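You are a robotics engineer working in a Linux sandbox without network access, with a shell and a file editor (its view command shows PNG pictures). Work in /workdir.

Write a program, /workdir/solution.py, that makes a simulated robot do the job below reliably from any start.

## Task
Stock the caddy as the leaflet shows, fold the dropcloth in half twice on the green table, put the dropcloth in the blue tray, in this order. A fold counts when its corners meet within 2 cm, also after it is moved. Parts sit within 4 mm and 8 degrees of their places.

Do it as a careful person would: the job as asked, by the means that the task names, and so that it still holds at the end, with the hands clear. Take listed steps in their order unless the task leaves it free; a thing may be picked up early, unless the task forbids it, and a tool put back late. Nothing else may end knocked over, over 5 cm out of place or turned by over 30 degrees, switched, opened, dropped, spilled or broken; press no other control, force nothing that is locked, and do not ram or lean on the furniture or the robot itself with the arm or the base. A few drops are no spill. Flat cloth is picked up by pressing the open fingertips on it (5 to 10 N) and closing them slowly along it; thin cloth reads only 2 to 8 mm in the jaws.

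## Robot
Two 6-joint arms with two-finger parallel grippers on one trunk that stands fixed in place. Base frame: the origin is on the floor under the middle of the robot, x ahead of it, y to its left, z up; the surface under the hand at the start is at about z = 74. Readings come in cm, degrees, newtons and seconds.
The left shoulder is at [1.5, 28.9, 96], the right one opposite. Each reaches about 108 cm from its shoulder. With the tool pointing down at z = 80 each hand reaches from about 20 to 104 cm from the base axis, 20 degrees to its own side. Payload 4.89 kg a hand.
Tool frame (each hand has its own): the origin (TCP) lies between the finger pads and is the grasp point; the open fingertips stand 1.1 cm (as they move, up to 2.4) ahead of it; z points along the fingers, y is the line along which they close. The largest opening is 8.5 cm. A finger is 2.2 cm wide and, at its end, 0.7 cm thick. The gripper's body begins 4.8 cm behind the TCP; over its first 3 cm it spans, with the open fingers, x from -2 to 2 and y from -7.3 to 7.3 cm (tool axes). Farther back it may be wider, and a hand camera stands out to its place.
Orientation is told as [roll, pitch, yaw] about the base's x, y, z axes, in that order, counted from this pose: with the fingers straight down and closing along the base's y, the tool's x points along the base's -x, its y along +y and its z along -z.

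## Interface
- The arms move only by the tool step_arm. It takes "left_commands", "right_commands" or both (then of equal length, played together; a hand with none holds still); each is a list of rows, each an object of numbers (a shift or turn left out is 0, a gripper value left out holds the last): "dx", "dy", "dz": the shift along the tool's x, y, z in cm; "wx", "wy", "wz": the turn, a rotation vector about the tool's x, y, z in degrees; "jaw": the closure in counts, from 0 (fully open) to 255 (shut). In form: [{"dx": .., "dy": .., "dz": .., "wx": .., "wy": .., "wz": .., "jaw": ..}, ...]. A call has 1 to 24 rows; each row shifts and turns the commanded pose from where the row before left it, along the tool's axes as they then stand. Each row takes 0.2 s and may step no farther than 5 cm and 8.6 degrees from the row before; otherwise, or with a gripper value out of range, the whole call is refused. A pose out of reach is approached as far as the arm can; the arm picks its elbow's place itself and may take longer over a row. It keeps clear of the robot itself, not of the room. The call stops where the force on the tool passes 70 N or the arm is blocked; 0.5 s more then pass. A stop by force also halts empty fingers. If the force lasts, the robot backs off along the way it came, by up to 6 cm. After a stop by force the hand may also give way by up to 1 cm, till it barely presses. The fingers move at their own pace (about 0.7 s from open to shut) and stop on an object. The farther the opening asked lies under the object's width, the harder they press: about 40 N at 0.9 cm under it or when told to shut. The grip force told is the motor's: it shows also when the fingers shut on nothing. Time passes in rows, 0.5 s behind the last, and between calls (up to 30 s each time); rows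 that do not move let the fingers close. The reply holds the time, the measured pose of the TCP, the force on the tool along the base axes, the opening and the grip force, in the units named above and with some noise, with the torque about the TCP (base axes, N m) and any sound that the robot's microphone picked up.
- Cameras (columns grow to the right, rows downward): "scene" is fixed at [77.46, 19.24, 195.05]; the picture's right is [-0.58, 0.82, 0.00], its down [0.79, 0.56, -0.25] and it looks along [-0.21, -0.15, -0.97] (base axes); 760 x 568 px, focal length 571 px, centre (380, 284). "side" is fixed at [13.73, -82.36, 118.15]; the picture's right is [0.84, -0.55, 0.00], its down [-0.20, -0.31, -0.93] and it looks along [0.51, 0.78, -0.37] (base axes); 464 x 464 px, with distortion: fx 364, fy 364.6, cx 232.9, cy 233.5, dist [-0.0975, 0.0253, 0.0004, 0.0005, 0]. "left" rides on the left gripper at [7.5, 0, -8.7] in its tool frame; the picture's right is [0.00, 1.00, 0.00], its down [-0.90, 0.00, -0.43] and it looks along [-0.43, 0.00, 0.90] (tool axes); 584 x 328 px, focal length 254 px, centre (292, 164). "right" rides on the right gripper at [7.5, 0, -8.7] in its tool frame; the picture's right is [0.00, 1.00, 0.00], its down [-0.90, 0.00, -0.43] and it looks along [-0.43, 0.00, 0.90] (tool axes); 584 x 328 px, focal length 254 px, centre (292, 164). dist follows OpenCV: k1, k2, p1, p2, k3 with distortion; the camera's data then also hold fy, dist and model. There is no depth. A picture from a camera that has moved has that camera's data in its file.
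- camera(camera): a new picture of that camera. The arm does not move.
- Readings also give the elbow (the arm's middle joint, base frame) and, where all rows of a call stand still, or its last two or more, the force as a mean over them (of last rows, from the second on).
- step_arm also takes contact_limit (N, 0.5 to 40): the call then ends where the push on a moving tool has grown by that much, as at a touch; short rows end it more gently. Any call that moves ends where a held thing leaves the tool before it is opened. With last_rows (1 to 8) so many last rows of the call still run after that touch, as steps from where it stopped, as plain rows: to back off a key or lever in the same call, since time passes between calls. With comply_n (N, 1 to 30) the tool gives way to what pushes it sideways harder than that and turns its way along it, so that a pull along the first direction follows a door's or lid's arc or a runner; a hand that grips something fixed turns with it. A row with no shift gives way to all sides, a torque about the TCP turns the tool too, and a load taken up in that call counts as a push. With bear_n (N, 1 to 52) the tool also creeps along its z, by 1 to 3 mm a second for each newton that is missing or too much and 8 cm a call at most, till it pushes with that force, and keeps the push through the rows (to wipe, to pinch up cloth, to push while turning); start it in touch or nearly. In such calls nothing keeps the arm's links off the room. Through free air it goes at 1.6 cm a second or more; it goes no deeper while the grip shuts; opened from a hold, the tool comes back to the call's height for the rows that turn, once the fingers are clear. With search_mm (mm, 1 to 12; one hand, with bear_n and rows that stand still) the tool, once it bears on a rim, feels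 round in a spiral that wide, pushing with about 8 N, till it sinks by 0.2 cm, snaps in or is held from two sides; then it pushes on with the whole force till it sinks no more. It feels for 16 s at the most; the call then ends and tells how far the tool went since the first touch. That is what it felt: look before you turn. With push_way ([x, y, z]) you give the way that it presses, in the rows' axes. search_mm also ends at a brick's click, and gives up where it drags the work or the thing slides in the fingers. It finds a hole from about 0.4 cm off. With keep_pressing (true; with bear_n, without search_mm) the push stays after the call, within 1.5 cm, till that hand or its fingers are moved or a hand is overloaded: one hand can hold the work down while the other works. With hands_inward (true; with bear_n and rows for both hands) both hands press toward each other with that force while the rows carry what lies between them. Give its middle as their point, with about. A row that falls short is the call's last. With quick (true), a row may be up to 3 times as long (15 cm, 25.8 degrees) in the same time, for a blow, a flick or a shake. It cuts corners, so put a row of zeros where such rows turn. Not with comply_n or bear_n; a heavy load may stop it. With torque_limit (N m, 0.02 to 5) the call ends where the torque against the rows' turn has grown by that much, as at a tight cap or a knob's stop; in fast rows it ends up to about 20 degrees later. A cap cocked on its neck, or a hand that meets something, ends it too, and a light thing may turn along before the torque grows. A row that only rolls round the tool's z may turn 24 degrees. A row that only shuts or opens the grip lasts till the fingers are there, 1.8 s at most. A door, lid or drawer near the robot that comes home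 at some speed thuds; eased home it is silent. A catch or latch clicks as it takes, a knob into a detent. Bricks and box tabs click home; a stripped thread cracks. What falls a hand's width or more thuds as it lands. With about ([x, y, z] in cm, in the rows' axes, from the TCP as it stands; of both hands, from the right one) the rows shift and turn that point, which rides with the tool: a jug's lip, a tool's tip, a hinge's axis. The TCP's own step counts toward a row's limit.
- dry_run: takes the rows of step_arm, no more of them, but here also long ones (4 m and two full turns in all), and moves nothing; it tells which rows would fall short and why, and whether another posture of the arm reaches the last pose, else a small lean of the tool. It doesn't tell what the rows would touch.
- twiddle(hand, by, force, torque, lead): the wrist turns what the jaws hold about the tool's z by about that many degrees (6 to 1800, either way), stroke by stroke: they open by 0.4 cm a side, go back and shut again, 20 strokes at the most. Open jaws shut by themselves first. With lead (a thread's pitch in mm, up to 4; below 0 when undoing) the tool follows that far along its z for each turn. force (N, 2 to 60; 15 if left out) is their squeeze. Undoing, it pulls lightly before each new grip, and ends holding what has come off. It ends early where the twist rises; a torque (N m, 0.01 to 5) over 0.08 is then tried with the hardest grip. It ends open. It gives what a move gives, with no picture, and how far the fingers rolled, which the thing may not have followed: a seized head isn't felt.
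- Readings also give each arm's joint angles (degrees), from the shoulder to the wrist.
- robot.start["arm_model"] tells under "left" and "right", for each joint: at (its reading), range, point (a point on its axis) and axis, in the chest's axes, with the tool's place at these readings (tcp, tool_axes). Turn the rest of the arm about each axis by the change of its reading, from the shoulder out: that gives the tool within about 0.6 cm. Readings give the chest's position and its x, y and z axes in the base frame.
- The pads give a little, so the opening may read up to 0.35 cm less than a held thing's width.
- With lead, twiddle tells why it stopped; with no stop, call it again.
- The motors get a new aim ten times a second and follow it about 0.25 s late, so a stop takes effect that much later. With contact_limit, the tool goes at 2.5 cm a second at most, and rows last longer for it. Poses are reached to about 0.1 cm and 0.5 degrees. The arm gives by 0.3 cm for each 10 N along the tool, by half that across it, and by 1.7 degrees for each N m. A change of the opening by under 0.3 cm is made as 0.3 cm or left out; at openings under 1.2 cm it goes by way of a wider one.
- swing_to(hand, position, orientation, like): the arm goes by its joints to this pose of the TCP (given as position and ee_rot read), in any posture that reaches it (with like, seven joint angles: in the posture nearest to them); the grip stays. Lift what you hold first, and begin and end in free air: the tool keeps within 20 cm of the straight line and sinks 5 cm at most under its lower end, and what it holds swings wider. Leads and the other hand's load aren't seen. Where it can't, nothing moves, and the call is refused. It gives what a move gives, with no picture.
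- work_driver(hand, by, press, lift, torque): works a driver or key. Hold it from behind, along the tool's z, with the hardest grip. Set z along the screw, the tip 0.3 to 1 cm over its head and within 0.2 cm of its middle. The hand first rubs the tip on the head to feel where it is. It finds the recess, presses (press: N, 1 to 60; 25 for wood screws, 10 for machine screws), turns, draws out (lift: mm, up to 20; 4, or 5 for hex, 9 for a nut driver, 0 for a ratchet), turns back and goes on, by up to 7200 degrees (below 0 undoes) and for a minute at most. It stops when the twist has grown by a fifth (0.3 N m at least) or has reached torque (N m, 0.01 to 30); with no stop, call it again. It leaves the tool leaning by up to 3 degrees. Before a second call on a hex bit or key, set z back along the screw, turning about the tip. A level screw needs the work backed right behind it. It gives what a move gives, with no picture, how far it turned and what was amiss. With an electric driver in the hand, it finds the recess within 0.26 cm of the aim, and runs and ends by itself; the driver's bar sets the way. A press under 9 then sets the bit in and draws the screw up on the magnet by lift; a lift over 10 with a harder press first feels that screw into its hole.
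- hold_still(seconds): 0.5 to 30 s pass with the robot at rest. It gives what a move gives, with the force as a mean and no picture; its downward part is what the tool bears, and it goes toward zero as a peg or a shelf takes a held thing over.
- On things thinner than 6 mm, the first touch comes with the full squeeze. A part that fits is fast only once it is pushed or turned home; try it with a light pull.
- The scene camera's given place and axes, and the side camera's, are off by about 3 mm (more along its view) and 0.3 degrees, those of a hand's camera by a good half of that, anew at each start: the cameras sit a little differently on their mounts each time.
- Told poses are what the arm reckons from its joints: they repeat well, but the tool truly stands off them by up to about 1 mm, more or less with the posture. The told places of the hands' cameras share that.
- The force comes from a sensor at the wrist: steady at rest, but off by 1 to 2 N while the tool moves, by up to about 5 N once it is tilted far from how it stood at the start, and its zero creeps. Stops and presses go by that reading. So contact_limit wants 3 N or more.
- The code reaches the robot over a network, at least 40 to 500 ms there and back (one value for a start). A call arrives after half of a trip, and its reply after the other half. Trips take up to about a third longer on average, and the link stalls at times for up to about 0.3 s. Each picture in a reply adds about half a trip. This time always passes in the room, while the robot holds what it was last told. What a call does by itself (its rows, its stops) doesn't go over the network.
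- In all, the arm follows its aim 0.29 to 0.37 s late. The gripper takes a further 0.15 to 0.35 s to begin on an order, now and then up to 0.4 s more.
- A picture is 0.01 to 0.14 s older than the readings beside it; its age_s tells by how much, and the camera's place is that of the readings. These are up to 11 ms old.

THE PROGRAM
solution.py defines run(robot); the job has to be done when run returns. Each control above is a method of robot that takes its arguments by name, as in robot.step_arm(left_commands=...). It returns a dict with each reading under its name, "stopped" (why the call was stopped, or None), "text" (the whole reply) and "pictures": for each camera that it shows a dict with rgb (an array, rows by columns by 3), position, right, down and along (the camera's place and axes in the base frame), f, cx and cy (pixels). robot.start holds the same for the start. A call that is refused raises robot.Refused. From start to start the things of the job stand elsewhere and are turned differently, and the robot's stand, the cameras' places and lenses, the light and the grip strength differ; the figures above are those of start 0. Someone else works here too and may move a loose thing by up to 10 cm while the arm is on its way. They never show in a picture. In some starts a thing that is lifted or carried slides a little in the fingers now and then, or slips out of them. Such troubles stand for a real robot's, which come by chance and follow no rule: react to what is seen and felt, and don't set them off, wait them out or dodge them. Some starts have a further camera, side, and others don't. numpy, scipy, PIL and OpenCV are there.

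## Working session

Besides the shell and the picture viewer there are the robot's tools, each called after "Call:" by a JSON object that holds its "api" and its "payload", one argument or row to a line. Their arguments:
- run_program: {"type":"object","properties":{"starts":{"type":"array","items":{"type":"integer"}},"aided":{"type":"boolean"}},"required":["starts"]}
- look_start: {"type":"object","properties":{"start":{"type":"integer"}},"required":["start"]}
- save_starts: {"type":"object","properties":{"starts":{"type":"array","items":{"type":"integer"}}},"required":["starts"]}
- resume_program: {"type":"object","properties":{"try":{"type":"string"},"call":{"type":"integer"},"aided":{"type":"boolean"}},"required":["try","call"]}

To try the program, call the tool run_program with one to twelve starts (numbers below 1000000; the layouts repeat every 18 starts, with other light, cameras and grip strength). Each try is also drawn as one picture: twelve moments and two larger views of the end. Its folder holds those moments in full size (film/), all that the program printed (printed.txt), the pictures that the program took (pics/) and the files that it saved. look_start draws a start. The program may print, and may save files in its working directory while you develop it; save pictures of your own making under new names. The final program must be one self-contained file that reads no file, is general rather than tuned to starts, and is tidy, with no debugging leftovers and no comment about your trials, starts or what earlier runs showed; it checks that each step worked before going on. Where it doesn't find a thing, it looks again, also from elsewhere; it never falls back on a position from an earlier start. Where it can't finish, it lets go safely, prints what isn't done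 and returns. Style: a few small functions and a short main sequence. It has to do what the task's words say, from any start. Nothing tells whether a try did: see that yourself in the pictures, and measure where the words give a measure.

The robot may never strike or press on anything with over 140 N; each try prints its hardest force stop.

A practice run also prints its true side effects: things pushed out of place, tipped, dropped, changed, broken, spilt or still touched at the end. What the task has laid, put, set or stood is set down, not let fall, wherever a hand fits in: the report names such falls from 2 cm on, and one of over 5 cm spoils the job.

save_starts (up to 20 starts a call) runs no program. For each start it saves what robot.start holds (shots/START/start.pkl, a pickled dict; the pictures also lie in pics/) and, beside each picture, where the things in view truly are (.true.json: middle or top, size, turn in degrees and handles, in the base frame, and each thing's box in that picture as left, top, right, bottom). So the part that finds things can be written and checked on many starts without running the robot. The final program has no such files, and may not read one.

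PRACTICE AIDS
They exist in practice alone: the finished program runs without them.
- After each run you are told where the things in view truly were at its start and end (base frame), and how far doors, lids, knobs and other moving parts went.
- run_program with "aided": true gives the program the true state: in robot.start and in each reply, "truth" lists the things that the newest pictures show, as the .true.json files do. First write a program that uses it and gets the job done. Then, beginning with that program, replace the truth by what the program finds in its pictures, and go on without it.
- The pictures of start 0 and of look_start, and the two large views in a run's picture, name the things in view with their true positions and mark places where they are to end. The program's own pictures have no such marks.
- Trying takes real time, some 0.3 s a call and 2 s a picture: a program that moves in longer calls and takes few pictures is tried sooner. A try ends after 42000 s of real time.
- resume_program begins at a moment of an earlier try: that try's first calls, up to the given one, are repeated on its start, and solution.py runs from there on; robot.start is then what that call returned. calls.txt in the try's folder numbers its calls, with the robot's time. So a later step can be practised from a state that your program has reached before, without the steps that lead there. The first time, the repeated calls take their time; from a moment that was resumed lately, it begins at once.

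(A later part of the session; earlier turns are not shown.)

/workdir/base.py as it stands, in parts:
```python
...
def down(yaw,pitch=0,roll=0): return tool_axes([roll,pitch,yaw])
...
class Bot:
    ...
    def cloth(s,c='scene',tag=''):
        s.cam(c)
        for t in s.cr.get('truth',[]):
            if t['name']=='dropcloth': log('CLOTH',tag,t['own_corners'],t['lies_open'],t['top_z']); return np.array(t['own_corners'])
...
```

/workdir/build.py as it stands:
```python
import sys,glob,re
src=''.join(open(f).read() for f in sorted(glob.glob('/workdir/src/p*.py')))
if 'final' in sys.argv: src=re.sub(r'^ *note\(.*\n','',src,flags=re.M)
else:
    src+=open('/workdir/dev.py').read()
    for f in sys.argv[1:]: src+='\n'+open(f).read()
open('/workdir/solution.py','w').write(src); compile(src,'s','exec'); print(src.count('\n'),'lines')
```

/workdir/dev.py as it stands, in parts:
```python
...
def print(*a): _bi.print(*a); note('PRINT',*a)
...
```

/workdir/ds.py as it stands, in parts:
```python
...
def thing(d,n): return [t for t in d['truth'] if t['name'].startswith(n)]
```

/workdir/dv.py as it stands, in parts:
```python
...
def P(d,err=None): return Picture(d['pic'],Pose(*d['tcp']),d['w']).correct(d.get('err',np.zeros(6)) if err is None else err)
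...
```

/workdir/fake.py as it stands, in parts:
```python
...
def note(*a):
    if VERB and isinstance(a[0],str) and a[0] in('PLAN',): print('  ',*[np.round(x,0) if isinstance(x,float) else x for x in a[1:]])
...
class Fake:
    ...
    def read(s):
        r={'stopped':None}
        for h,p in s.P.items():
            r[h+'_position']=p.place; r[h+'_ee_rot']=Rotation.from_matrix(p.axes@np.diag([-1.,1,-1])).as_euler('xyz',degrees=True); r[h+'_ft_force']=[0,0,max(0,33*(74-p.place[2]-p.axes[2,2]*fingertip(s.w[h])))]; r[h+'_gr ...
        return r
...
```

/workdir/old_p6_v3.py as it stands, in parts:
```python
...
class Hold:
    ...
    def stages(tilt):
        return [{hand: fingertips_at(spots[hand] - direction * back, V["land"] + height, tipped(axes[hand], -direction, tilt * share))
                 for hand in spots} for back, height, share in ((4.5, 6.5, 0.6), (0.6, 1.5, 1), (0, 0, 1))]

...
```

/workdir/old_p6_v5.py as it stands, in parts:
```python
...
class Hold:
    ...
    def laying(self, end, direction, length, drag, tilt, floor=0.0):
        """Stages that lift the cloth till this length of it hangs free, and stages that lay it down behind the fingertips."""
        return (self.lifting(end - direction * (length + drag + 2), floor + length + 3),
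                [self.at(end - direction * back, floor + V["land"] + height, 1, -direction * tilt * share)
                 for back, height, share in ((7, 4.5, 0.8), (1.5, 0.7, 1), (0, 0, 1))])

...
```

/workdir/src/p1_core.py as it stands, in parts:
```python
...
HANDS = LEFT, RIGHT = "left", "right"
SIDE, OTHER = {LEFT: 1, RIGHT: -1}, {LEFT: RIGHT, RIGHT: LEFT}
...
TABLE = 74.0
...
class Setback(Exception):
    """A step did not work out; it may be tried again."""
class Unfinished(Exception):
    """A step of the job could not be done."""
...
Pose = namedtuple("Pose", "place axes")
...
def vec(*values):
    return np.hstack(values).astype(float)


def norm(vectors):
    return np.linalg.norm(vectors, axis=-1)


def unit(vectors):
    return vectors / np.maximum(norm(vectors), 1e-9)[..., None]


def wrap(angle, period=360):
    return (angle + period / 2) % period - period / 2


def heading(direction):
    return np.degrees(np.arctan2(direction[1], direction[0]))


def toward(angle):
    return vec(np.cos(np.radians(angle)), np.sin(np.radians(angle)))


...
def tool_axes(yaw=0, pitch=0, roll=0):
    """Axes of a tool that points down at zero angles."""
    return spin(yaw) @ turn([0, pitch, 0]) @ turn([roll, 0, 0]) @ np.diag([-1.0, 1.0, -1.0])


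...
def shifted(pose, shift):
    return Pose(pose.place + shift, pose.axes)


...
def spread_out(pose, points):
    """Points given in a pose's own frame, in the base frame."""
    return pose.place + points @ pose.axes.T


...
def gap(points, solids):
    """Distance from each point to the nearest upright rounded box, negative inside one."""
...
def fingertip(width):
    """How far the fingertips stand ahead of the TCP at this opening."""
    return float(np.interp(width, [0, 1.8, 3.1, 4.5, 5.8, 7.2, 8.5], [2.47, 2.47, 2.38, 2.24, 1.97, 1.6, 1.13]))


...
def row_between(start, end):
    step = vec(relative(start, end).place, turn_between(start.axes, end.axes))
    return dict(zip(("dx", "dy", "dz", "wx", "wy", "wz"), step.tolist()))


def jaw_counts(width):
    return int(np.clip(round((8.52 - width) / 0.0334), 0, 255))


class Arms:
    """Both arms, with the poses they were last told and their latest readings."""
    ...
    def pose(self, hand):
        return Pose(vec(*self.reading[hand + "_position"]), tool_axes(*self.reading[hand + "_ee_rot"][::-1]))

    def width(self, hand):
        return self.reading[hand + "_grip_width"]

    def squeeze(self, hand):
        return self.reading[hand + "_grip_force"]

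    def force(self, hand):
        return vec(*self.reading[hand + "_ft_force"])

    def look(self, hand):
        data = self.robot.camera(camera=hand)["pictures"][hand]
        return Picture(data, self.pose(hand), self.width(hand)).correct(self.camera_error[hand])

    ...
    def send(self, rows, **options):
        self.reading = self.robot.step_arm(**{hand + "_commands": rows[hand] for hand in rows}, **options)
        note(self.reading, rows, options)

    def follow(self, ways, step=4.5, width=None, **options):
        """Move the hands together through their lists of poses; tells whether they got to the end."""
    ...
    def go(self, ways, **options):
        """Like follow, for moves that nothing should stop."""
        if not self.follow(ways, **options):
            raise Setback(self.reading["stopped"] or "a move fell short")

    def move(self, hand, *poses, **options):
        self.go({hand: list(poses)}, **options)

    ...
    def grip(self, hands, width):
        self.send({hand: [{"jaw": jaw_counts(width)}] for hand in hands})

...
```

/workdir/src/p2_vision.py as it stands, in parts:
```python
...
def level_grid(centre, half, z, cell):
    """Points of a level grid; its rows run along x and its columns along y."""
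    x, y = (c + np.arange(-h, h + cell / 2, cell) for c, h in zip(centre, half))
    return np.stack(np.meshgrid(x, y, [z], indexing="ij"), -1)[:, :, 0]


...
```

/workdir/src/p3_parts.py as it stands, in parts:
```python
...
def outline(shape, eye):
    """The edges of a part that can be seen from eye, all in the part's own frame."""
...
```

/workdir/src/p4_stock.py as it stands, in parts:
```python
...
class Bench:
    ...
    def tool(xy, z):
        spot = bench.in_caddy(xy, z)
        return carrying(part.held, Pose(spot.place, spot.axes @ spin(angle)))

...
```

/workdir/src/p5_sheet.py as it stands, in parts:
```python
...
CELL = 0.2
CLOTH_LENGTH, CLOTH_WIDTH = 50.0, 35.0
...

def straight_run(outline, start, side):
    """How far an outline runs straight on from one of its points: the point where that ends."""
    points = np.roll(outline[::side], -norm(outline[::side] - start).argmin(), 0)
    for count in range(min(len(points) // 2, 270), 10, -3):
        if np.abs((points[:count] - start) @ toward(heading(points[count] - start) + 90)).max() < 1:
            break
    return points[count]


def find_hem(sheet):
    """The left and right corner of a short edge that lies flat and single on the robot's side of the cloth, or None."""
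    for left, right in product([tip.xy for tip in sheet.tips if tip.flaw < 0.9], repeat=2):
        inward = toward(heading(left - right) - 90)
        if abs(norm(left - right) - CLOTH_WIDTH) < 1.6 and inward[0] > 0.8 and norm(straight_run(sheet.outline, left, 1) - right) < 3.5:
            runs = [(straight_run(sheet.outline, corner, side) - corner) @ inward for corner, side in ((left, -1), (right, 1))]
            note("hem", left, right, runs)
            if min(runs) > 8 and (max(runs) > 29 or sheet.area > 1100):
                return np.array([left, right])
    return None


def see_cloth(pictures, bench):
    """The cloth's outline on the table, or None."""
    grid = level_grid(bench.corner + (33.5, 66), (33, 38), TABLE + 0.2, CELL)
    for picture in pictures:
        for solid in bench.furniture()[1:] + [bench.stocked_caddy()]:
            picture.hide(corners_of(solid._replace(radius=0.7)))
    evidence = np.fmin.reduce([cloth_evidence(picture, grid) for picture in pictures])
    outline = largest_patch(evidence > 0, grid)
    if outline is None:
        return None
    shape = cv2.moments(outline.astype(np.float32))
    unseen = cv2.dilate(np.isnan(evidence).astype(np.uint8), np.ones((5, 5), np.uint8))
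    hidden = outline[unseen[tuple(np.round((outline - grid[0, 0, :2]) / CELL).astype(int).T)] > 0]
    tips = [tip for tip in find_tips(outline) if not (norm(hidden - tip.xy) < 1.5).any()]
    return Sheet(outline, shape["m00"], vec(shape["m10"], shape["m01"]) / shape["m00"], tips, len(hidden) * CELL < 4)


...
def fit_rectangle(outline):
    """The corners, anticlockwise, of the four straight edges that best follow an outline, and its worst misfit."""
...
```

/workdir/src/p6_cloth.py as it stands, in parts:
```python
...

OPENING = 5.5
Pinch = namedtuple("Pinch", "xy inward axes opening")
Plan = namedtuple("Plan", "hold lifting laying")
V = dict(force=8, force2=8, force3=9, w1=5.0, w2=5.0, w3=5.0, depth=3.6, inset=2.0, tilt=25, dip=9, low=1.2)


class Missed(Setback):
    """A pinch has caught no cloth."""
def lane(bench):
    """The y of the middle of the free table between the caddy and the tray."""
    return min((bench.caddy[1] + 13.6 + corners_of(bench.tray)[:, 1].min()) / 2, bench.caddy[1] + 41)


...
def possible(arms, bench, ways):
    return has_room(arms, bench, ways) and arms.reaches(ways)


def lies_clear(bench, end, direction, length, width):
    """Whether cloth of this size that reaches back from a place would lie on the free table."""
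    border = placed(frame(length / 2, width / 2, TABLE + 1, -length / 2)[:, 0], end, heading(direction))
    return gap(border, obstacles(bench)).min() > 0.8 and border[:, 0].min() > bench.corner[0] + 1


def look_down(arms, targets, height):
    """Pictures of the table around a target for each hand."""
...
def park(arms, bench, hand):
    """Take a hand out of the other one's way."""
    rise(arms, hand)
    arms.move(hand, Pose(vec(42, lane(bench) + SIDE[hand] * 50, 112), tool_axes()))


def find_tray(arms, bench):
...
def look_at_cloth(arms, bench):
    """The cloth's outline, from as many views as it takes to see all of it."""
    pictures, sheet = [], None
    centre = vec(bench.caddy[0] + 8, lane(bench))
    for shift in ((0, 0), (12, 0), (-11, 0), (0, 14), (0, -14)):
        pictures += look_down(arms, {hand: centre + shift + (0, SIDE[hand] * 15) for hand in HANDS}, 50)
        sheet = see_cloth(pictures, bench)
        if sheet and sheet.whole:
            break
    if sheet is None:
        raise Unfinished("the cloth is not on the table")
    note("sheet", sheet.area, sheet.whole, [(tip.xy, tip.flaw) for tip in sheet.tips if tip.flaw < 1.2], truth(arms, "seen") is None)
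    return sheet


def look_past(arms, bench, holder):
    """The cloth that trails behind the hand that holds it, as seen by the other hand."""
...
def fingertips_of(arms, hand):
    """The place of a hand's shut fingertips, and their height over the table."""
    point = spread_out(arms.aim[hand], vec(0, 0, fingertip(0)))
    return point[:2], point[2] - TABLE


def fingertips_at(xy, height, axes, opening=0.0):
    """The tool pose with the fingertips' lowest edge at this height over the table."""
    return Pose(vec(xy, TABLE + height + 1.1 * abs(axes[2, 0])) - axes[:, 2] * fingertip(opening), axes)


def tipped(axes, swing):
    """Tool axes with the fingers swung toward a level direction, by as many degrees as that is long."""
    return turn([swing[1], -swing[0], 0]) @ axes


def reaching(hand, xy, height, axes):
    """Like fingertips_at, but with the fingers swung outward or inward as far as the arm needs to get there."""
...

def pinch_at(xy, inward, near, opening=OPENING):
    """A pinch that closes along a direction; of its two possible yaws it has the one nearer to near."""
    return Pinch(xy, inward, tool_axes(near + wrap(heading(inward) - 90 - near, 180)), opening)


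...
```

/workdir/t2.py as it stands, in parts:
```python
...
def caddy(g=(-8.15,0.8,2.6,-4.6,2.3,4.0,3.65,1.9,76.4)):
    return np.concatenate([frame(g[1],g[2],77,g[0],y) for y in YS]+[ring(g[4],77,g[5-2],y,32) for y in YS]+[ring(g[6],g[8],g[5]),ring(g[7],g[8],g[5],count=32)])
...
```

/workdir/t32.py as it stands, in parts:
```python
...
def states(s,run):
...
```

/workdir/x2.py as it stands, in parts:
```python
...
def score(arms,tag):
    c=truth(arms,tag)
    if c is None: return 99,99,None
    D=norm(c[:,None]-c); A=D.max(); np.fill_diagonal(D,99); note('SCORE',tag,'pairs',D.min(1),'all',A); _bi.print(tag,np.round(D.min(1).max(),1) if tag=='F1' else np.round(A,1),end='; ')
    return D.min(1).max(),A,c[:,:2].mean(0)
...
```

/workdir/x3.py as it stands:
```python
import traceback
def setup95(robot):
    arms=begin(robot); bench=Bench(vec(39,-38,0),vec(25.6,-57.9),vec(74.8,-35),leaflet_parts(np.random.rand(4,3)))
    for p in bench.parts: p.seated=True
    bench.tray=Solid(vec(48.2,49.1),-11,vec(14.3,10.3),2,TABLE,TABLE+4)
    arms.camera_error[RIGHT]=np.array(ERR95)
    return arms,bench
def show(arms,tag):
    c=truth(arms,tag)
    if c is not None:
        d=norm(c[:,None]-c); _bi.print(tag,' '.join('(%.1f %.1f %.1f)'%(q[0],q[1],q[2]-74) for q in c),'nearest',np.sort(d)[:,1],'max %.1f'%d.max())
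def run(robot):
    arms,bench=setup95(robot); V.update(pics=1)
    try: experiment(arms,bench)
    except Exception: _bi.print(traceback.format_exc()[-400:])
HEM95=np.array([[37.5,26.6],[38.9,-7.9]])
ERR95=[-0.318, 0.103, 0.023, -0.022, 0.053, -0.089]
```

View /workdir/v/a.png

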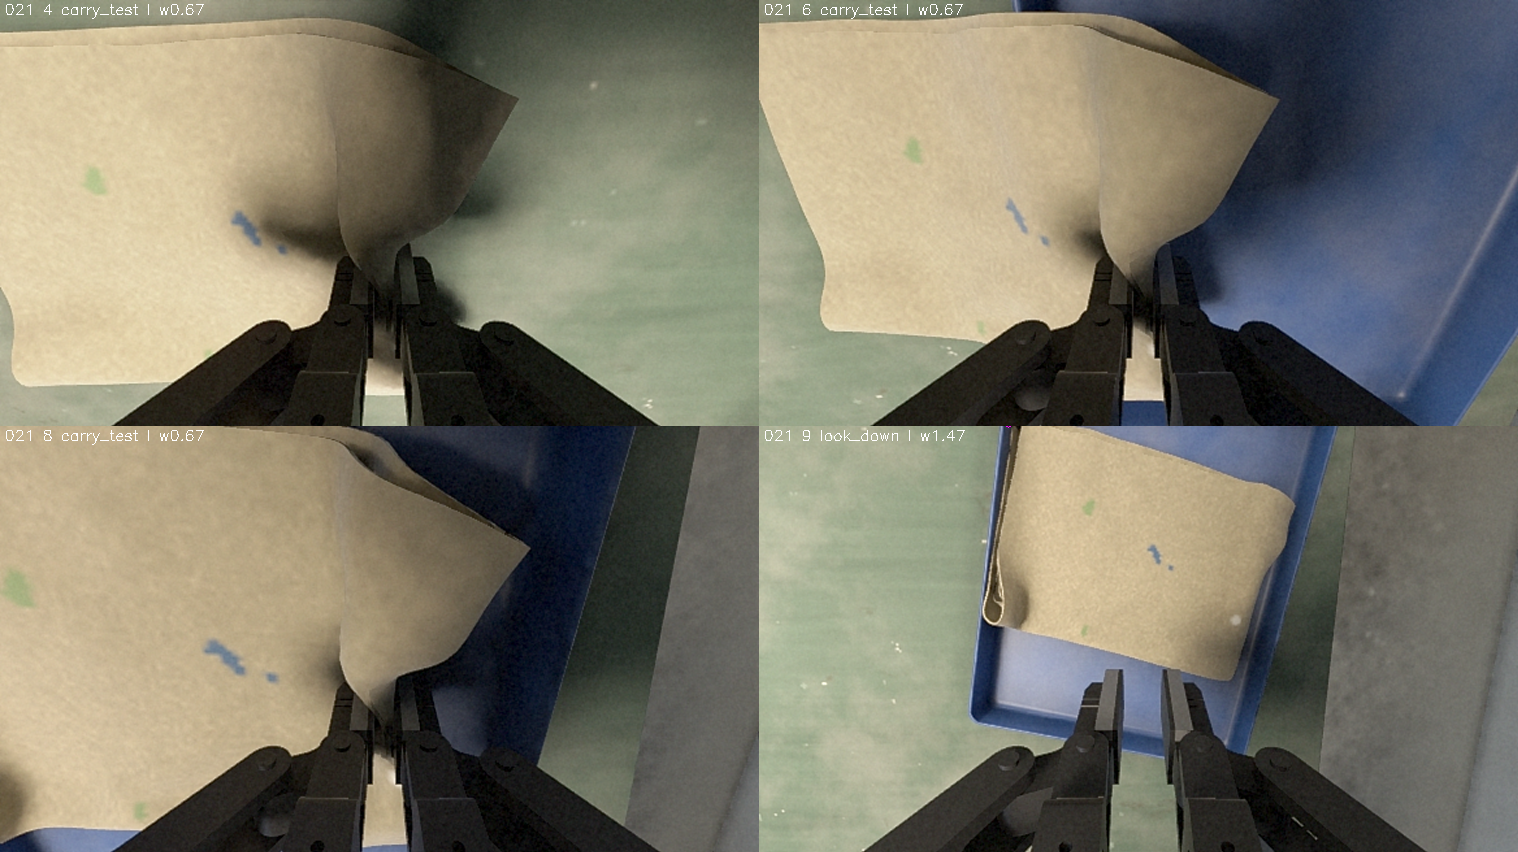

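```bash
cd /workdir && cp src/p6_cloth.py old_p6_v6b.py && grep -h "^hem" runs/017_start*/log.txt | cut -c1-120; python3 - <<'E'
src=open('/workdir/old_p6_v6b.py').read()
head=src[:src.index('def pinch_at(')]
head=head.replace('''OPENING = 5.5
Pinch = namedtuple("Pinch", "xy inward axes opening")
Plan = namedtuple("Plan", "hold lifting laying")
V = dict(force=8, force2=8, force3=9, w1=5.0, w2=5.0, w3=5.0, depth=3.6, inset=2.0, tilt=25, dip=9, low=1.2)
''','''Pinch = namedtuple("Pinch", "xy yaw turn opening bias", defaults=[np.zeros(2)])
Plan = namedtuple("Plan", "hold lifting laying")
''')
body='''def pinch_at(hand, xy, direction, yaw, opening):
    """A pinch that has this yaw once it is turned so that a direction in the cloth points to the other hand's side."""
    turning = wrap(-90 * SIDE[hand] - heading(direction))
    return Pinch(xy, yaw - turning, turning, opening)


def kept(arms, hand):
    """The hold that a hand has already, as a pinch that is to be turned square."""
    yaw = wrap(heading(arms.aim[hand].axes[:, 1]) - 90)
    return Pinch(fingertips_of(arms, hand)[0], yaw, -wrap(yaw, 90), 0)


def approach(tool, pinch):
    """The way from a pose down to a pinch; it keeps to its own side at first."""
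    low = fingertips_at(pinch.xy, 0, tipped(tool_axes(pinch.yaw), 2.5 * pinch.bias), pinch.opening)
    x, y, z = tool.place - low.place
    return [shifted(low, offset) for offset in ((0.2 * x, 0.6 * y, max(0.6 * z, 14)), (0, 0, 13), (0, 0, 3), (0, 0, 1.5), (0, 0, 0))]


def retreat(hand, tool):
    """The way out of the cloth that a hand has laid down."""
    out = shifted(tool, (0, 0, 1.2) - 3.5 * tool.axes[:, 2])
    x, y, z = spread_out(out, vec(0, 0, fingertip(0)))
    return [out, reaching(hand, vec(x, y), z - TABLE + 12, tool_axes(heading(tool.axes[:, 1]) - 90))]


def holds_cloth(arms, hand):
    return 0.08 < arms.width(hand) < 2.5 and arms.squeeze(hand) > 2


def in_turn(stages):
    return {hand: [stage[hand] for stage in stages] for hand in stages[0]}


class Hold:
    """Pinches of one or both hands that carry the cloth as one, and swing it to face a given way."""

    def __init__(self, pinches, facing=0, rise=0, stretch=0):
        ends = [pinches[hand].xy for hand in HANDS if hand in pinches]
        self.pinches, self.facing, self.middle = pinches, facing, np.mean(ends, axis=0)
        self.across = heading(ends[0] - ends[-1])
        self.span = np.hypot(norm(ends[0] - ends[-1]), rise) + stretch

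    def at(self, xy, height, share=1, tilt=(0, 0)):
        """The hands' poses with the middle between their fingertips at a place, after a share of the swing."""
        half = toward(self.across + wrap(self.facing + 90 - self.across) * share) * self.span / 2
        return {hand: reaching(hand, xy + SIDE[hand] * half, height, tipped(tool_axes(pinch.yaw + (pinch.turn + self.facing) * share), tilt))
                for hand, pinch in self.pinches.items()}

    def lifting(self, xy, height):
        """Stages that lift the cloth and swing it to hang at a place."""
        return [self.at(self.middle + (xy - self.middle) * share, min(height, limit), share)
                for share, limit in ((0, 28), (0.3, 50), (0.65, height), (1, height))]

    def drawing(self, bench, start, end, hang, low, tilt=0):
        """Stages that draw the hanging cloth onto the table, so that all its layers trail straight behind the hands.

        Where it hangs beyond the table's near edge, that edge sweeps it back; elsewhere it touches down at a glance.
        """
        direction = unit(end - start)
        first = [(0, hang - 9)] if start[0] < bench.corner[0] - 4 else [(0, hang + 2), (12, hang - 3)]
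        return ([self.at(start + direction * ahead, height) for ahead, height in first]
                + [self.at(end - direction * back, low + rest, 1, -direction * tilt) for back, rest in ((4, 1.5), (0, 0))])

    def ways(self, arms, stages):
        """The hands' ways down to their pinches and on through the stages."""
        return {hand: (approach(arms.aim[hand], pinch) if pinch.opening else [arms.aim[hand]] * 5) + [stage[hand] for stage in stages]
                + retreat(hand, stages[-1][hand]) for hand, pinch in self.pinches.items()}


def present_hold(arms, hands, facing=0):
    return Hold({hand: kept(arms, hand) for hand in hands}, facing)


def play(arms, shifts, widths=None, **options):
    """Shift the hands row by row, in base axes, and keep their aims up to date."""
    jaws = [{"jaw": jaw_counts(width)} for width in widths] if widths else [{}] * 24
    arms.send({hand: [row_between(arms.aim[hand], shifted(arms.aim[hand], shift)) | jaw for shift, jaw in zip(steps, jaws)]
               for hand, steps in shifts.items()}, **options)
    for hand, steps in shifts.items():
        arms.aim[hand] = arms.pose(hand) if arms.reading["stopped"] else shifted(arms.aim[hand], np.sum(steps, axis=0))


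def gather(arms, pinches, opening):
    """Shut the fingers slowly with their tips kept on the table; in a pinch with a bias, only one finger travels."""
    widths = [*np.arange(opening, 1.3, -0.45), 0]
    steps = [(0, 0)] + [((before - after) / 2, fingertip(after) - fingertip(before)) for before, after in zip(widths, widths[1:])]
    play(arms, {hand: [vec(pinch.bias * slide, lift) for slide, lift in steps + [(0, 0)] * 2] for hand, pinch in pinches.items()},
         widths[1:] + [0] * 3)


def take_hold(arms, pinches, force):
    """Press the open fingertips on the cloth and gather it between them."""
    opening = next(iter(pinches.values())).opening
    ways = {hand: approach(arms.aim[hand], pinch) for hand, pinch in pinches.items()}
    arms.go({hand: way[:-1] for hand, way in ways.items()}, step=(4.8, 4.8, 3.5, 1.6), width=opening)
    note("", peek(arms, pinches, "over"))
    idle = {hand: arms.force(hand)[2] for hand in pinches}
    arms.follow({hand: way[-1:] for hand, way in ways.items()}, step=0.35, contact_limit=force + 4)
    for _ in range(6):
        lack = {hand: force + idle[hand] - arms.force(hand)[2] for hand in pinches}
        if max(map(abs, lack.values())) < 2.5:
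            break
        play(arms, {hand: np.outer((1, 0, 0), (0, 0, -0.03 * lack[hand])) for hand in pinches})
    for _ in range(3):
        gather(arms, pinches, opening)
        opening = min(map(arms.width, pinches))
        if not arms.reading["stopped"]:
            break
    arms.follow({hand: [shifted(arms.aim[hand], (0, 0, 2.5))] for hand in pinches}, step=1)
    note("PINCH", [(hand[0], pinch.xy, pinch.yaw, arms.width(hand), arms.squeeze(hand)) for hand, pinch in pinches.items()], peek(arms, pinches, "pinched"))
    if not all(holds_cloth(arms, hand) for hand in pinches):
        raise Missed("the fingers did not get hold of the cloth")


def let_go_of_cloth(arms, hands):
    note("RELEASE", [(hand[0], *fingertips_of(arms, hand), arms.width(hand)) for hand in hands])
    arms.grip(hands, 3.2)
    arms.go({hand: retreat(hand, arms.aim[hand]) for hand in hands}, step=(1.5, 4), width=4.5)


def lead(arms, stages, step):
    """Move the hands that hold the cloth through stages."""
    if stages:
        arms.go(in_turn(stages), step=step)
        if not all(holds_cloth(arms, hand) for hand in stages[0]):
            raise Setback("the cloth has slipped out of the fingers")


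def handle(arms, bench, plans, force=8):
    """Pinch the cloth, lift it and lay it by the first plan that has room and is in reach; returns its hold."""
    plan = next((plan for plan in plans if possible(arms, bench, plan.hold.ways(arms, plan.lifting + plan.laying))), None)
    if plan is None:
        raise Setback("there is no room to handle the cloth")
    note("PLAN", plans.__name__, [pinch.xy for pinch in plan.hold.pinches.values()], plan.hold.facing, plan.hold.span, [pose.place for pose in plan.lifting[-1].values()], [pose.place for pose in (plan.lifting + plan.laying)[-1].values()])
    fresh = {hand: pinch for hand, pinch in plan.hold.pinches.items() if pinch.opening}
    if fresh:
        take_hold(arms, fresh, force)
    lead(arms, plan.lifting, 3.8)
    note("", peek(arms, plan.hold.pinches, "hung", 1))
    lead(arms, plan.laying, 2.5)
    return plan.hold


def put_down(arms, bench):
    """After a setback: lay whatever the hands still hold of the cloth on the free table."""
    hands = [hand for hand in HANDS if holds_cloth(arms, hand)]
    for hand in set(HANDS) - set(hands):
        arms.grip([hand], 3.2)
        park(arms, bench, hand)
    if hands:
        hold, middle = present_hold(arms, hands), vec(bench.caddy[0] + 10, lane(bench))
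        arms.go(in_turn([hold.at(hold.middle, 30, 0), hold.at(middle - (8, 0), 50), hold.at(middle + (14, 0), 6)]), step=3)
        let_go_of_cloth(arms, hands)


# ---------------------------------------------------------------- opening the cloth

def pinch_tip(hand, tip, way=1):
    return pinch_at(hand, tip.xy + tip.inward * 4.1, tip.inward * way, 0, 5.5)


def reachable(arms, bench, hand, pinch):
    return possible(arms, bench, {hand: approach(arms.aim[hand], pinch)})


def first_xs(bench):
    """Where to hang the cloth before it is drawn onto the table: beyond the near edge, if the arms reach there."""
    return max(bench.corner[0] - 8, 19) + vec(0, 3, 8, 14)


def trailing_plans(arms, bench, sheet):
    """Ways for the left hand to hang the cloth from a tip and draw it over the table, so that its lowest corner trails."""
    for way, tip in product((1, -1), sorted(sheet.tips, key=lambda tip: -tip.quality - tip.xy[1] / 50)):
        pinch = pinch_tip(LEFT, tip, way)
        for x, short in product(first_xs(bench), (0, 6)) if reachable(arms, bench, LEFT, pinch) else ():
            hold, start = Hold({LEFT: pinch}), vec(x, lane(bench) - 9)
            end = vec(max(bench.caddy[0] + 40, 80) - short, bench.caddy[1] + 56)
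            yield Plan(hold, hold.lifting(start, 58), hold.drawing(bench, start, end, 49, 17))


def short_edges(sheet, held):
    """Flat corners whose short edge runs to the place where the cloth is held, each with that edge's direction."""
    for tip, side in product(sheet.tips, (1, -1)):
        if tip.flaw < 1.0 and 24 < norm(tip.xy - held) < 38:
            run = straight_run(sheet.outline, tip.xy, side, 18) - tip.xy
            note("edge?", tip.xy, tip.flaw, norm(tip.xy - held), norm(run), unit(run) @ unit(held - tip.xy))
            if norm(run) > 10 and unit(run) @ unit(held - tip.xy) > 0.93:
                yield tip.xy, unit(run), toward(heading(run) + 90 * side)


def hanging_plans(arms, bench, sheet, holder, laid):
    """Ways for the free hand to take a second corner, and for both hands to hang the cloth between them.

    The best pinch lies along the short edge that leads to the holder; failing that, the farthest tip is taken.
    """
    hand, (held, height) = OTHER[holder], fingertips_of(arms, holder)
    edges = short_edges(sheet, held) if laid else ()
    tips = sorted((tip for tip in sheet.tips if norm(tip.xy - held) > 21), key=lambda tip: 1.5 * min(tip.flaw, 2) - norm(tip.xy - held))
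    for pinch in [*(pinch_at(hand, corner + 1.8 * along + 3.6 * inward, along, yaw * SIDE[hand], 5)
                    for (corner, along, inward), yaw in product(edges, (90, -90))),
                  *(pinch_tip(hand, tip, way) for tip, way in product(tips, (1, -1)))]:
        hold = Hold({holder: kept(arms, holder), hand: pinch}, 0, height)
        for x in (36, 44) if reachable(arms, bench, hand, pinch) else ():
            yield Plan(hold, hold.lifting(vec(max(x, bench.corner[0] + 4), bench.caddy[1] + 45), 50 if hold.span < 36 else 42), [])


def pull_taut(arms):
    """Draw the hands apart till the cloth between them is just taut; returns how far apart they are then."""
    def apart(by, **options):
        arms.follow({hand: [shifted(arms.aim[hand], (0, SIDE[hand] * by / 2, 0))] for hand in HANDS}, **options)

    def tension():
        return (arms.force(RIGHT)[1] - arms.force(LEFT)[1]) / 2

    if tension() < 3:
        apart(max(1, 55 - present_hold(arms, HANDS).span), step=0.3, contact_limit=3.5)
    note("TAUT", present_hold(arms, HANDS).span, tension())
    apart(-np.clip(0.12 * (tension() - 2), 0, 2))
    note("EASED", present_hold(arms, HANDS).span, tension(), peek(arms, HANDS, "taut", 1))
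    return present_hold(arms, HANDS).span


def shake(arms):
    """Shake loose the corners that have stayed on top of the hanging cloth."""
    play(arms, dict.fromkeys(HANDS, np.outer((6, 0, -12, 0, 12, 0, -12, 0, 6, 0), (1, 0, 0))), quick=True)
    note("SHAKEN", peek(arms, HANDS, "shaken", 1))


def spreading_plans(arms, bench, span):
    """Ways to draw the cloth that hangs between the hands onto the table."""
    cx, cy, _ = bench.caddy
    if span > 36:
        hang, low = 30, 7
        ends = [(vec(cx + far, max(cy + 19 + span / 2, lane(bench)) + side), 0) for far, side in product((28, 24), (0, 3))]
    else:
        hang, low = 45, 4
        ends = [(vec(far, cy + side), facing) for far, facing, side in product(np.arange(max(cx + 39, 81), cx + 32, -3), (0, 7, 14), range(36, 54, 3))]
        ends = [(end, facing) for end, facing in ends if lies_clear(bench, end - 3 * toward(facing), toward(facing), 38, CLOTH_WIDTH)]
    for x, (end, facing) in product(first_xs(bench), ends[:8]):
        hold, start = present_hold(arms, HANDS, facing), end - toward(facing) * (end[0] - x) / toward(facing)[0]
        yield Plan(hold, [hold.at(start, hang + 7)], hold.drawing(bench, start, end, hang, low))


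def spread(arms, bench, sheet, holder, laid):
    """Hang the cloth between the holder and a new pinch and lay it; tells whether that pinch lies along a short edge."""
    hand = OTHER[holder]
    pinch = handle(arms, bench, hanging_plans(arms, bench, sheet, holder, laid)).pinches[hand]
    on_edge = abs(pinch.yaw + pinch.turn) > 45
    span = pull_taut(arms)
    if not on_edge:
        shake(arms)
    handle(arms, bench, spreading_plans(arms, bench, span))
    return on_edge and 24 < span < 36 and arms.width(hand) < 0.34


def open_out(arms, bench, sheet):
    """Pass the cloth from corner to corner between the hands till it lies flat.

    A pinch along a short edge lets the cloth hang without a twist, so it is kept till the edge's other end is found.
    """
    park(arms, bench, RIGHT)
    handle(arms, bench, trailing_plans(arms, bench, sheet))
    holder, patience, laid = LEFT, 0, False
    for _ in range(10):
        sheet = look_past(arms, bench, holder)
        if find_hem(sheet) is not None:
            break
        try:
            patience = 3 if spread(arms, bench, sheet, holder, laid) else max(0, patience - 1)
            holder, laid = OTHER[holder] if patience in (0, 3) else holder, True
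        except Missed as setback:
            print(f"dropcloth: {setback}")
        let_go_of_cloth(arms, [OTHER[holder]])
    let_go_of_cloth(arms, [holder])


# ---------------------------------------------------------------- folding the cloth

def folding_plans(bench, ends, length, lanes, finish):
    """Ways to pinch both ends of a fold line, hang the cloth doubled from it and draw it back onto the table."""
    along, hang = unit(ends[0] - ends[1]), length / 2 - 2.5
    for x, y, yaws, tilt in product(first_xs(bench), lanes, ((90, -90), (90, 90), (-90, 90), (-90, -90)), (25, 10)):
        start, end = vec(x, y), vec(finish, y)
        hold = Hold({hand: pinch_at(hand, point - SIDE[hand] * 2 * along, -SIDE[hand] * along, yaw, 5)
                     for hand, point, yaw in zip(HANDS, ends, yaws)}, 0, 0, 0.4)
        if lies_clear(bench, end + (3, 0), vec(1, 0), finish - bench.corner[0], norm(ends[0] - ends[1]) + 1):
            yield Plan(hold, hold.lifting(start, hang + 5), hold.drawing(bench, start, end, hang, 1.2, tilt))


def check_fold(arms, bench, size):
    """The folded cloth's corners, near left and right, then far left and right, if it is a rectangle of this size."""
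    corners, misfit = fit_rectangle(look_at_cloth(arms, bench).outline)
    near, far = corners = np.array([pair[np.argsort(-pair[:, 1])] for pair in corners[np.argsort(corners[:, 0])].reshape(2, 2, 2)])
    sides = np.array([norm(far - near), norm(corners[:, 0] - corners[:, 1])])
    note("FOLD", sides[0], sides[1], misfit, score(arms, size))
    if misfit > 1.2 or np.abs(sides.T - size).max() > 1.2:
        raise Setback("the corners of a fold do not meet")
    return corners


def fold_lengthwise(arms, bench, hem):
    """Make the first fold, half the cloth's length from the hem."""
    ends = hem + toward(heading(hem[0] - hem[1]) - 90) * CLOTH_LENGTH / 2
    finish = np.clip(62, bench.corner[0] + 29, bench.corner[0] + 36)
    handle(arms, bench, folding_plans(bench, ends, CLOTH_LENGTH, lane(bench) + vec(0, 2, -2), finish))
    let_go_of_cloth(arms, HANDS)
    return check_fold(arms, bench, (CLOTH_LENGTH / 2 + 0.5, CLOTH_WIDTH + 0.3))


def fold_across(arms, bench, corners):
    """Make the second fold, and lay it in line with the tray."""
    lanes = bench.caddy[1] + vec(31, 34, 37, 40)
    in_line = bench.tray.xy[0] + (bench.tray.xy[1] - lanes[0]) * np.tan(np.radians(bench.tray.yaw)) / 2
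    finish = np.clip(in_line + 6, max(bench.corner[0] + 21, 48), min(bench.corner[0] + 36, 72))
    handle(arms, bench, folding_plans(bench, corners.mean(1)[::-1], CLOTH_WIDTH, lanes, finish))
    let_go_of_cloth(arms, HANDS)
    return check_fold(arms, bench, (CLOTH_WIDTH / 2 + 0.5, CLOTH_LENGTH / 2 + 0.7))
'''
open('/workdir/src/p6_cloth.py','w').write(head+body)
s=open('/workdir/src/p5_sheet.py').read()
s=s.replace('def straight_run(outline, start, side):','def straight_run(outline, start, side, most=54):').replace('min(len(points) // 2, 270)','min(len(points) // 2, round(most / CELL))')
open('/workdir/src/p5_sheet.py','w').write(s)
E
cat > t48.py <<'E'
exec(open('t32.py').read().split("if __name__")[0])
for s in (91,92,93,94,95,96,97,98,101,103,105,107):
    b,St=states(s,'017')
    for k,(ds,marks,name) in enumerate(St):
        if name=='spreadi':
            sh=see_cloth([P(d) for d in ds],b); c=np.array([t for d in ds for t in thing(d,'dropcloth')][0]['own_corners'])[:,:2]
            for xy,al,inw in short_edges(sh,marks[0]):
                j=norm(c-xy).argmin(); h=norm(c-marks[0]).argmin()
                print(s,k,'err %.1f'%norm(c-xy).min(),'pair',j,h,'dist %.0f'%norm(xy-marks[0]),'inside',cv2.pointPolygonTest(sh.outline.astype(np.float32),tuple(xy+2*al+3.6*inw),True).__round__(1))
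E
python3 t48.py
```

```text
hem [36.14 10.95] [ 39.29 -24.44] (38.95 32.30)
hem [36.28 11.09] [ 39.5 -24.3] (45.55 43.21)
hem [53.88 49.44] [53.47 14.29] (42.38 42.52)
hem [53.75 49.22] [53.4  14.33] (44.62 42.07)
hem [34.79 19.49] [ 43.21 -14.74] (40.87 26.09)
hem [37.61 26.39] [38.91 -8.33] (37.81 32.11)
hem [37.5  26.64] [38.91 -7.97] (45.12 43.91)
hem [45.66 23.87] [ 52.39 -10.98] (43.59 30.22)
hem [45.84 23.8 ] [ 52.79 -10.78] (47.62 40.32)
91 3 err 0.4 pair 2 1 dist 29 inside 2.2
91 5 err 0.2 pair 3 0 dist 30 inside 2.1
93 1 err 1.7 pair 1 3 dist 36 inside 3.5
93 5 err 0.2 pair 1 3 dist 37 inside 2.0
93 6 err 0.5 pair 2 1 dist 28 inside 2.0
93 8 err 2.0 pair 3 0 dist 24 inside 3.7
94 2 err 1.7 pair 0 1 dist 35 inside 2.1
94 3 err 1.5 pair 0 1 dist 36 inside 2.0
94 4 err 1.6 pair 3 0 dist 27 inside 2.0
95 2 err 0.3 pair 2 1 dist 30 inside 2.2
96 3 err 0.3 pair 3 0 dist 30 inside 2.0
97 5 err 8.6 pair 1 3 dist 32 inside 3.1
98 1 err 10.7 pair 2 3 dist 26 inside 3.5
98 4 err 0.3 pair 2 1 dist 29 inside 2.3
101 3 err 0.3 pair 3 0 dist 27 inside 2.3
101 7 err 0.7 pair 1 2 dist 27 inside 2.5
101 8 err 0.1 pair 1 3 dist 31 inside 2.2
103 3 err 0.3 pair 3 0 dist 26 inside 2.1
103 7 err 0.2 pair 1 2 dist 27 inside 2.1
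105 1 err 7.0 pair 2 3 dist 34 inside 3.6
105 2 err 0.1 pair 2 1 dist 28 inside 1.9
107 4 err 0.0 pair 2 3 dist 37 inside 1.7
107 5 err 0.1 pair 1 2 dist 27 inside 2.1
```

```bash
cd /workdir && python3 - <<'E'
p='/workdir/src/p6_cloth.py'; s=open(p).read()
s=s.replace('24 < norm(tip.xy - held) < 38','23 < norm(tip.xy - held) < 34.8')
s=s.replace('''    if not all(holds_cloth(arms, hand) for hand in pinches):
        raise Missed(''','''    if not all(holds_cloth(arms, hand) for hand in pinches):
        let_go_of_cloth(arms, pinches)
        raise Missed(''')
s=s.replace('''            holder, laid = OTHER[holder] if patience in (0, 3) else holder, True
        except Missed as setback:
            print(f"dropcloth: {setback}")
        let_go_of_cloth(arms, [OTHER[holder]])
''','''            holder, laid = OTHER[holder] if patience in (0, 3) else holder, True
            let_go_of_cloth(arms, [OTHER[holder]])
        except Missed as setback:
            print(f"dropcloth: {setback}")
''')
s=s.replace("for shift in ((0, 0), (12, 0), (-11, 0), (0, 14), (0, -14)):","for shift in ((0, 0), (12, 0), (-11, 0), (4, 20), (0, -14)):")
s=s[:s.index('def check_fold')]+'''def folded_corners(sheet, folds):
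    """The near left and right, then the far left and right corner of the cloth, if it has the shape of so many folds."""
    corners, misfit = fit_rectangle(sheet.outline)
    near, far = corners = np.array([pair[np.argsort(-pair[:, 1])] for pair in corners[np.argsort(corners[:, 0])].reshape(2, 2, 2)])
    sides = np.array([norm(far - near), norm(corners[:, 0] - corners[:, 1])])
    note("FOLD", folds, sides[0], sides[1], misfit)
    return corners if misfit < 1.2 and np.abs(sides.T - FOLDED_SIZE[folds]).max() < 1.2 else None


def fold_lengthwise(arms, bench, hem):
    """Make the first fold, half the cloth's length from the hem."""
    ends = hem + toward(heading(hem[0] - hem[1]) - 90) * CLOTH_LENGTH / 2
    finish = np.clip(62, bench.corner[0] + 29, bench.corner[0] + 36)
    handle(arms, bench, folding_plans(bench, ends, CLOTH_LENGTH, lane(bench) + vec(0, 2, -2), finish))
    let_go_of_cloth(arms, HANDS)


def fold_across(arms, bench, corners):
    """Make the second fold, and lay it in line with the tray with the first fold on the left."""
    lanes = bench.caddy[1] + vec(31, 34, 37, 40)
    in_line = bench.tray.xy[0] + (bench.tray.xy[1] - lanes[0]) * np.tan(np.radians(bench.tray.yaw)) / 2
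    finish = np.clip(in_line + 6, max(bench.corner[0] + 21, 48), min(bench.corner[0] + 36, 72))
    handle(arms, bench, folding_plans(bench, corners.mean(1)[::-1], CLOTH_WIDTH, lanes, finish))
    let_go_of_cloth(arms, HANDS)


def carrying_plans(bench, corners):
    """Ways for the left hand to take all layers by their closed side, and to draw them lengthwise over the tray's rim."""
    left, right = corners.mean(0)
    inward = unit(right - left)
    pinch = pinch_at(LEFT, left + 2.6 * inward, inward, 0, 7)._replace(bias=inward)
    for outside, side in product((22, 19), (-90, 90)):
        hold, way = Hold({LEFT: pinch}, bench.tray.yaw + side), toward(bench.tray.yaw + side + 90)
        start = bench.tray.xy - outside * way
        lifting = [hold.at(hold.middle - 4 * inward, 14, 0), hold.at(hold.middle, 29, 0), hold.at(start, 29), hold.at(start, 23)]
        yield Plan(hold, lifting, [hold.at(bench.tray.xy + ahead * way, height) for ahead, height in ((-12, 18), (4, 5), (9.5, 1.3))])


def put_in_tray(arms, bench, corners):
    park(arms, bench, RIGHT)
    find_tray(arms, bench)
    handle(arms, bench, carrying_plans(bench, corners), 10)
    let_go_of_cloth(arms, [LEFT])
    sheet = see_cloth(look_down(arms, {LEFT: bench.tray.xy}, 45), bench)
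    note("IN TRAY", sheet and (sheet.area, gap(sheet.outline @ np.eye(2, 3) + (0, 0, TABLE + 2), [bench.tray]).max(), fit_rectangle(sheet.outline)))
    if not (sheet and 340 < sheet.area < 520 and gap(sheet.outline @ np.eye(2, 3) + (0, 0, TABLE + 2), [bench.tray]).max() < 0.5):
        raise Setback("it does not lie folded in the tray")


def stow_cloth(arms, bench):
    """Open the cloth, fold it twice and put it in the tray; begin again wherever it does not look as it should."""
    find_tray(arms, bench)
    steps, done = (fold_lengthwise, fold_across, put_in_tray), 0
    for _ in range(24):
        try:
            sheet = look_at_cloth(arms, bench)
            corners = folded_corners(sheet, done) if done else find_hem(sheet)
            note("STATE", done, corners is not None, score(arms, done))
            if corners is None:
                done = 0
                open_out(arms, bench, sheet)
            else:
                steps[done](arms, bench, corners)
                done += 1
        except Setback as setback:
            print(f"dropcloth: {setback}")
            put_down(arms, bench)
        if done == len(steps):
            return
    raise Unfinished("the dropcloth is not folded and in the tray")
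'''
s=s.replace('Plan = namedtuple("Plan", "hold lifting laying")\n','Plan = namedtuple("Plan", "hold lifting laying")\nFOLDED_SIZE = {1: (25.5, 35.3), 2: (18.0, 25.7)}\n')
open(p,'w').write(s)
p='/workdir/src/p5_sheet.py'; s=open(p).read()
s=s.replace('if min(runs) > 8 and (max(runs) > 29 or sheet.area > 1100):','if min(runs) > 24 and sheet.area > 1200:')
s=s.replace('level_grid(bench.corner + (33.5, 66), (33, 38), TABLE + 0.2, CELL)','level_grid(bench.corner + (33.5, 75), (33, 47), TABLE + 0.2, CELL)')
open(p,'w').write(s)
E
cat > xc.py <<'E'
import traceback
V=dict(pics=('taut','shaken'))
def begin(robot):
    if 'left_position' not in robot.start: robot.start=robot.hold_still(seconds=0.5)
    return Arms(robot)
def truth(arms,tag=''):
    for t in getattr(arms,'truth',None) or []:
        if t['name']=='dropcloth':
            c=np.array(t['own_corners']); note('CLOTH',tag,c.tolist(),t['lies_open'],t['top_z'],'sides',norm(c-np.roll(c,-1,0)),'diag',norm(c[:2]-c[2:])); return c
def peek(arms,hands,tag,n=2):
    if tag in V['pics']:
        for h in list(hands)[:n]: arms.look(h)
        truth(arms,tag)
    return ''
def score(arms,done):
    V['pics']=('taut','shaken')
    c=truth(arms,'state')
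    if c is None or not done: return ''
    D=norm(c[:,None]-c); A=D.max(); np.fill_diagonal(D,99); e=D.min(1).max() if done==1 else A
    _bi.print('F%d %.1f'%(done,e),end='; '); return 'ERR%d %.2f'%(done,e)
def with_pics(f):
    def g(*a): V['pics']=('over','pinched','hung'); return f(*a)
    return g
fold_lengthwise,fold_across,put_in_tray=map(with_pics,(fold_lengthwise,fold_across,put_in_tray))
def print(*a): note('PRINT',*a); _bi.print(str(a[0])[:44],end='; ')
E
cat > x4.py <<'E'
def experiment(arms,bench):
    corners=np.array([[[32.3,5.5],[32.3,-20.2]],[[50.1,5.5],[50.1,-20.2]]])
    V['pics']=('over','pinched','hung')
    plan=next(p for p in carrying_plans(bench,corners) if possible(arms,bench,p.hold.ways(arms,p.lifting+p.laying)))
    _bi.print('facing',plan.hold.facing)
    take_hold(arms,plan.hold.pinches,10); show(arms,'pinched %.2f'%arms.width(LEFT))
    for stages,step in ((plan.lifting[:2],3.8),(plan.lifting[2:],3.8),(plan.laying[:1],2.5),(plan.laying[1:],2.5)):
        lead(arms,stages,step); arms.look(LEFT); show(arms,'stage')
    let_go_of_cloth(arms,[LEFT])
    sheet=see_cloth(look_down(arms,{LEFT:bench.tray.xy},45),bench); show(arms,'C')
    _bi.print(sheet.area,gap(sheet.outline@np.eye(2,3)+(0,0,TABLE+2),[bench.tray]).max(),fit_rectangle(sheet.outline))
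E
sed -i 's/; V.update(pics=1)//' x3.py
cat > t43.py <<'E'
exec(open('fake.py').read())
import builtins as _bi
V={}
def peek(*a): pass
exec(open('x3.py').read()); exec(open('x4.py').read())
def begin(r): return Arms(r)
VERB='v' in sys.argv
R=Fake(); a=Arms(R); a.move(LEFT,Pose(vec(45,20,110),tool_axes())); a.move(RIGHT,Pose(vec(42,-48,112),tool_axes())); R.start=R.read(); run(R); print(R.fails[:3],R.rows*0.2)
E
python3 t43.py v 2>&1 | cut -c1-150; python3 build.py xc.py x3.py x4.py
```

```text
    ([45.0, 20.0, 34.9], [0, 0, 0]) 8.5
    ([42.0, -48.0, 36.9], [0, 0, 0]) 8.5
facing -101
    ([41.2, 2.9, 1.5], [-3, 0, 0]) 7.0
    ([41.2, 2.9, -0.0], [-3, 0, 0]) 7.0 contact_limit
    ([41.2, 2.9, -0.3], [-3, 0, 0]) 7.0
    ([41.2, -0.6, -0.3], [-3, 0, 0]) 0.0
    ([41.2, -0.6, 2.2], [-3, 0, 0]) 0.0
pinched 0.30 (0.0 0.0 -74.0) (0.0 0.0 -74.0) (0.0 0.0 -74.0) (0.0 0.0 -74.0) nearest [0. 0. 0. 0.] max 0.0
    ([41.2, 2.9, 29.0], [0, 0, 0]) 0.0
stage (0.0 0.0 -74.0) (0.0 0.0 -74.0) (0.0 0.0 -74.0) (0.0 0.0 -74.0) nearest [0. 0. 0. 0.] max 0.0
    ([26.6, 53.3, 23.2], [-12, -9, -100]) 0.0
stage (0.0 0.0 -74.0) (0.0 0.0 -74.0) (0.0 0.0 -74.0) (0.0 0.0 -74.0) nearest [0. 0. 0. 0.] max 0.0
    ([36.4, 51.4, 18.0], [0, 0, -101]) 0.0
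stage (0.0 0.0 -74.0) (0.0 0.0 -74.0) (0.0 0.0 -74.0) (0.0 0.0 -74.0) nearest [0. 0. 0. 0.] max 0.0
    ([57.5, 47.3, 1.3], [0, 0, -101]) 0.0
stage (0.0 0.0 -74.0) (0.0 0.0 -74.0) (0.0 0.0 -74.0) (0.0 0.0 -74.0) nearest [0. 0. 0. 0.] max 0.0
    ([57.5, 47.3, 1.4], [0, 0, -101]) 3.2
    ([57.5, 47.3, 18.2], [0, 0, -101]) 4.5
    ([54.1, 49.1, 32.2], [0, 15, 0]) 1.5
C (0.0 0.0 -74.0) (0.0 0.0 -74.0) (0.0 0.0 -74.0) (0.0 0.0 -74.0) nearest [0. 0. 0. 0.] max 0.0
290.00493172061556 40.12939613600231 (array([[38.81,  1.11],
       [49.04, -5.37],
       [57.97, 15.45],
       [50.93, 25.8 ]], dtype=float32), np.float64(2.12636831737286))
[] 31.0
1695 lines
```

Call:
{"api": "resume_program", "payload": {
  "try": "019_start95",
  "call": 462,
  "aided": true
}}

```text
start 95: the program ran to its end; ended at 694 s after 31 calls; force stops 0; side effects: none; picture: runs/022_start95/film.png
truly, at the start (base frame, cm): sage sample pot middle [54.3, -43.7, 76.9], turned -60.0 degrees; brick sample pot middle [49.9, -19.4, 76.9], turned -24.0 degrees; slate sample pot middle [54.1, -52.4, 76.9], turned -120.0 degrees; trim sample pot middle [54.1, -32.0, 76.9], turned -66.0 degrees; mini roller sleeve middle [61.5, -49.2, 79.0], turned -62.0 degrees; mini roller sleeve middle [71.8, -45.0, 79.0], turned -177.0 degrees; painter tape roll middle [65.8, -6.6, 75.8], turned 95.0 degrees; wall filler bottle middle [63.8, -35.5, 79.0], turned -98.0 degrees; sanding block middle [63.4, -54.8, 77.3], turned -92.0 degrees; dropcloth middle [51.5, 9.8, 76.6], its own corners [[45.7, 11.3, 74.1], [58.4, -1.3, 76.8], [50.4, 14.7, 81.8], [47.2, 24.0, 74.1]], 17% lying open; green table top [60.5, 5.0, 74.0], turned -90.0 degrees; blue tray top [48.2, 49.1, 74.4], turned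 -101.0 degrees; paint caddy middle [39.0, -38.0, 77.0], turned -90.0 degrees; leaflet middle [85.2, -35.0, 97.3], turned -90.0 degrees
truly, at the end (base frame, cm): sage sample pot middle [34.4, -28.5, 77.8], turned -61.0 degrees; brick sample pot middle [34.5, -34.8, 77.8], turned 12.0 degrees; slate sample pot middle [34.5, -41.1, 77.8], turned -159.0 degrees; trim sample pot middle [34.5, -47.7, 77.8], turned -105.0 degrees; mini roller sleeve middle [40.0, -28.2, 79.9], turned -62.0 degrees; mini roller sleeve middle [45.7, -28.2, 79.9], turned -176.0 degrees; painter tape roll middle [43.1, -37.8, 76.7], turned 61.0 degrees; wall filler bottle middle [43.0, -38.0, 79.9], turned -98.0 degrees; sanding block middle [42.9, -48.0, 78.2], turned -90.0 degrees; dropcloth middle [45.5, 48.7, 76.4], its own corners [[27.9, 48.3, 79.6], [28.2, 48.6, 78.9], [38.7, 57.7, 74.5], [38.6, 54.6, 74.7]], 24% lying open; green table top [60.5, 5.0, 74.0], turned -90.0 degrees; blue tray top [48.2, 49.1, 74.4], turned -101.0 degrees; blue tray middle [48.2, 49.1, 76.0], turned -101.0 degrees; paint caddy middle [39.0, -38.0, 77.0], turned -90.0 degrees
facing -101
pinched 1.32 (33.9 -20.5 0.1) (32.9 -19.7 0.1) (32.9 -20.3 0.2) (32.8 -20.4 0.5) nearest [1.02 0.61 0.33 0.33] max 1.3
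stage (45.5 -1.7 0.1) (43.4 -2.3 0.1) (35.8 3.5 8.1) (36.7 0.9 8.2) nearest [2.18 2.18 2.75 2.75] max 13.6
stage (20.2 45.5 -5.7) (20.9 49.1 -6.5) (28.8 58.7 1.3) (27.3 55.6 1.9) nearest [3.75 3.75 3.5  3.5 ] max 17.2
stage (22.0 47.2 -7.2) (21.8 49.1 -7.0) (30.3 58.7 0.1) (27.9 55.8 0.1) nearest [1.92 1.92 3.76 3.76] max 16.0
stage (27.9 48.1 5.6) (28.1 48.5 4.9) (38.7 57.7 0.5) (38.7 54.6 0.7) nearest [0.83 0.83 3.11 3.11] max 15.3
C (27.9 48.3 5.6) (28.2 48.6 4.9) (38.7 57.7 0.5) (38.6 54.6 0.7) nearest [0.82 0.82 3.11 3.11] max 15.2
390.3916882652338 0.6695440651818174 (array([[28.06, 44.31],
       [60.53, 41.14],
       [60.22, 56.6 ],
       [39.8 , 58.08]], dtype=float32), np.float64(3.15539931101805))
```

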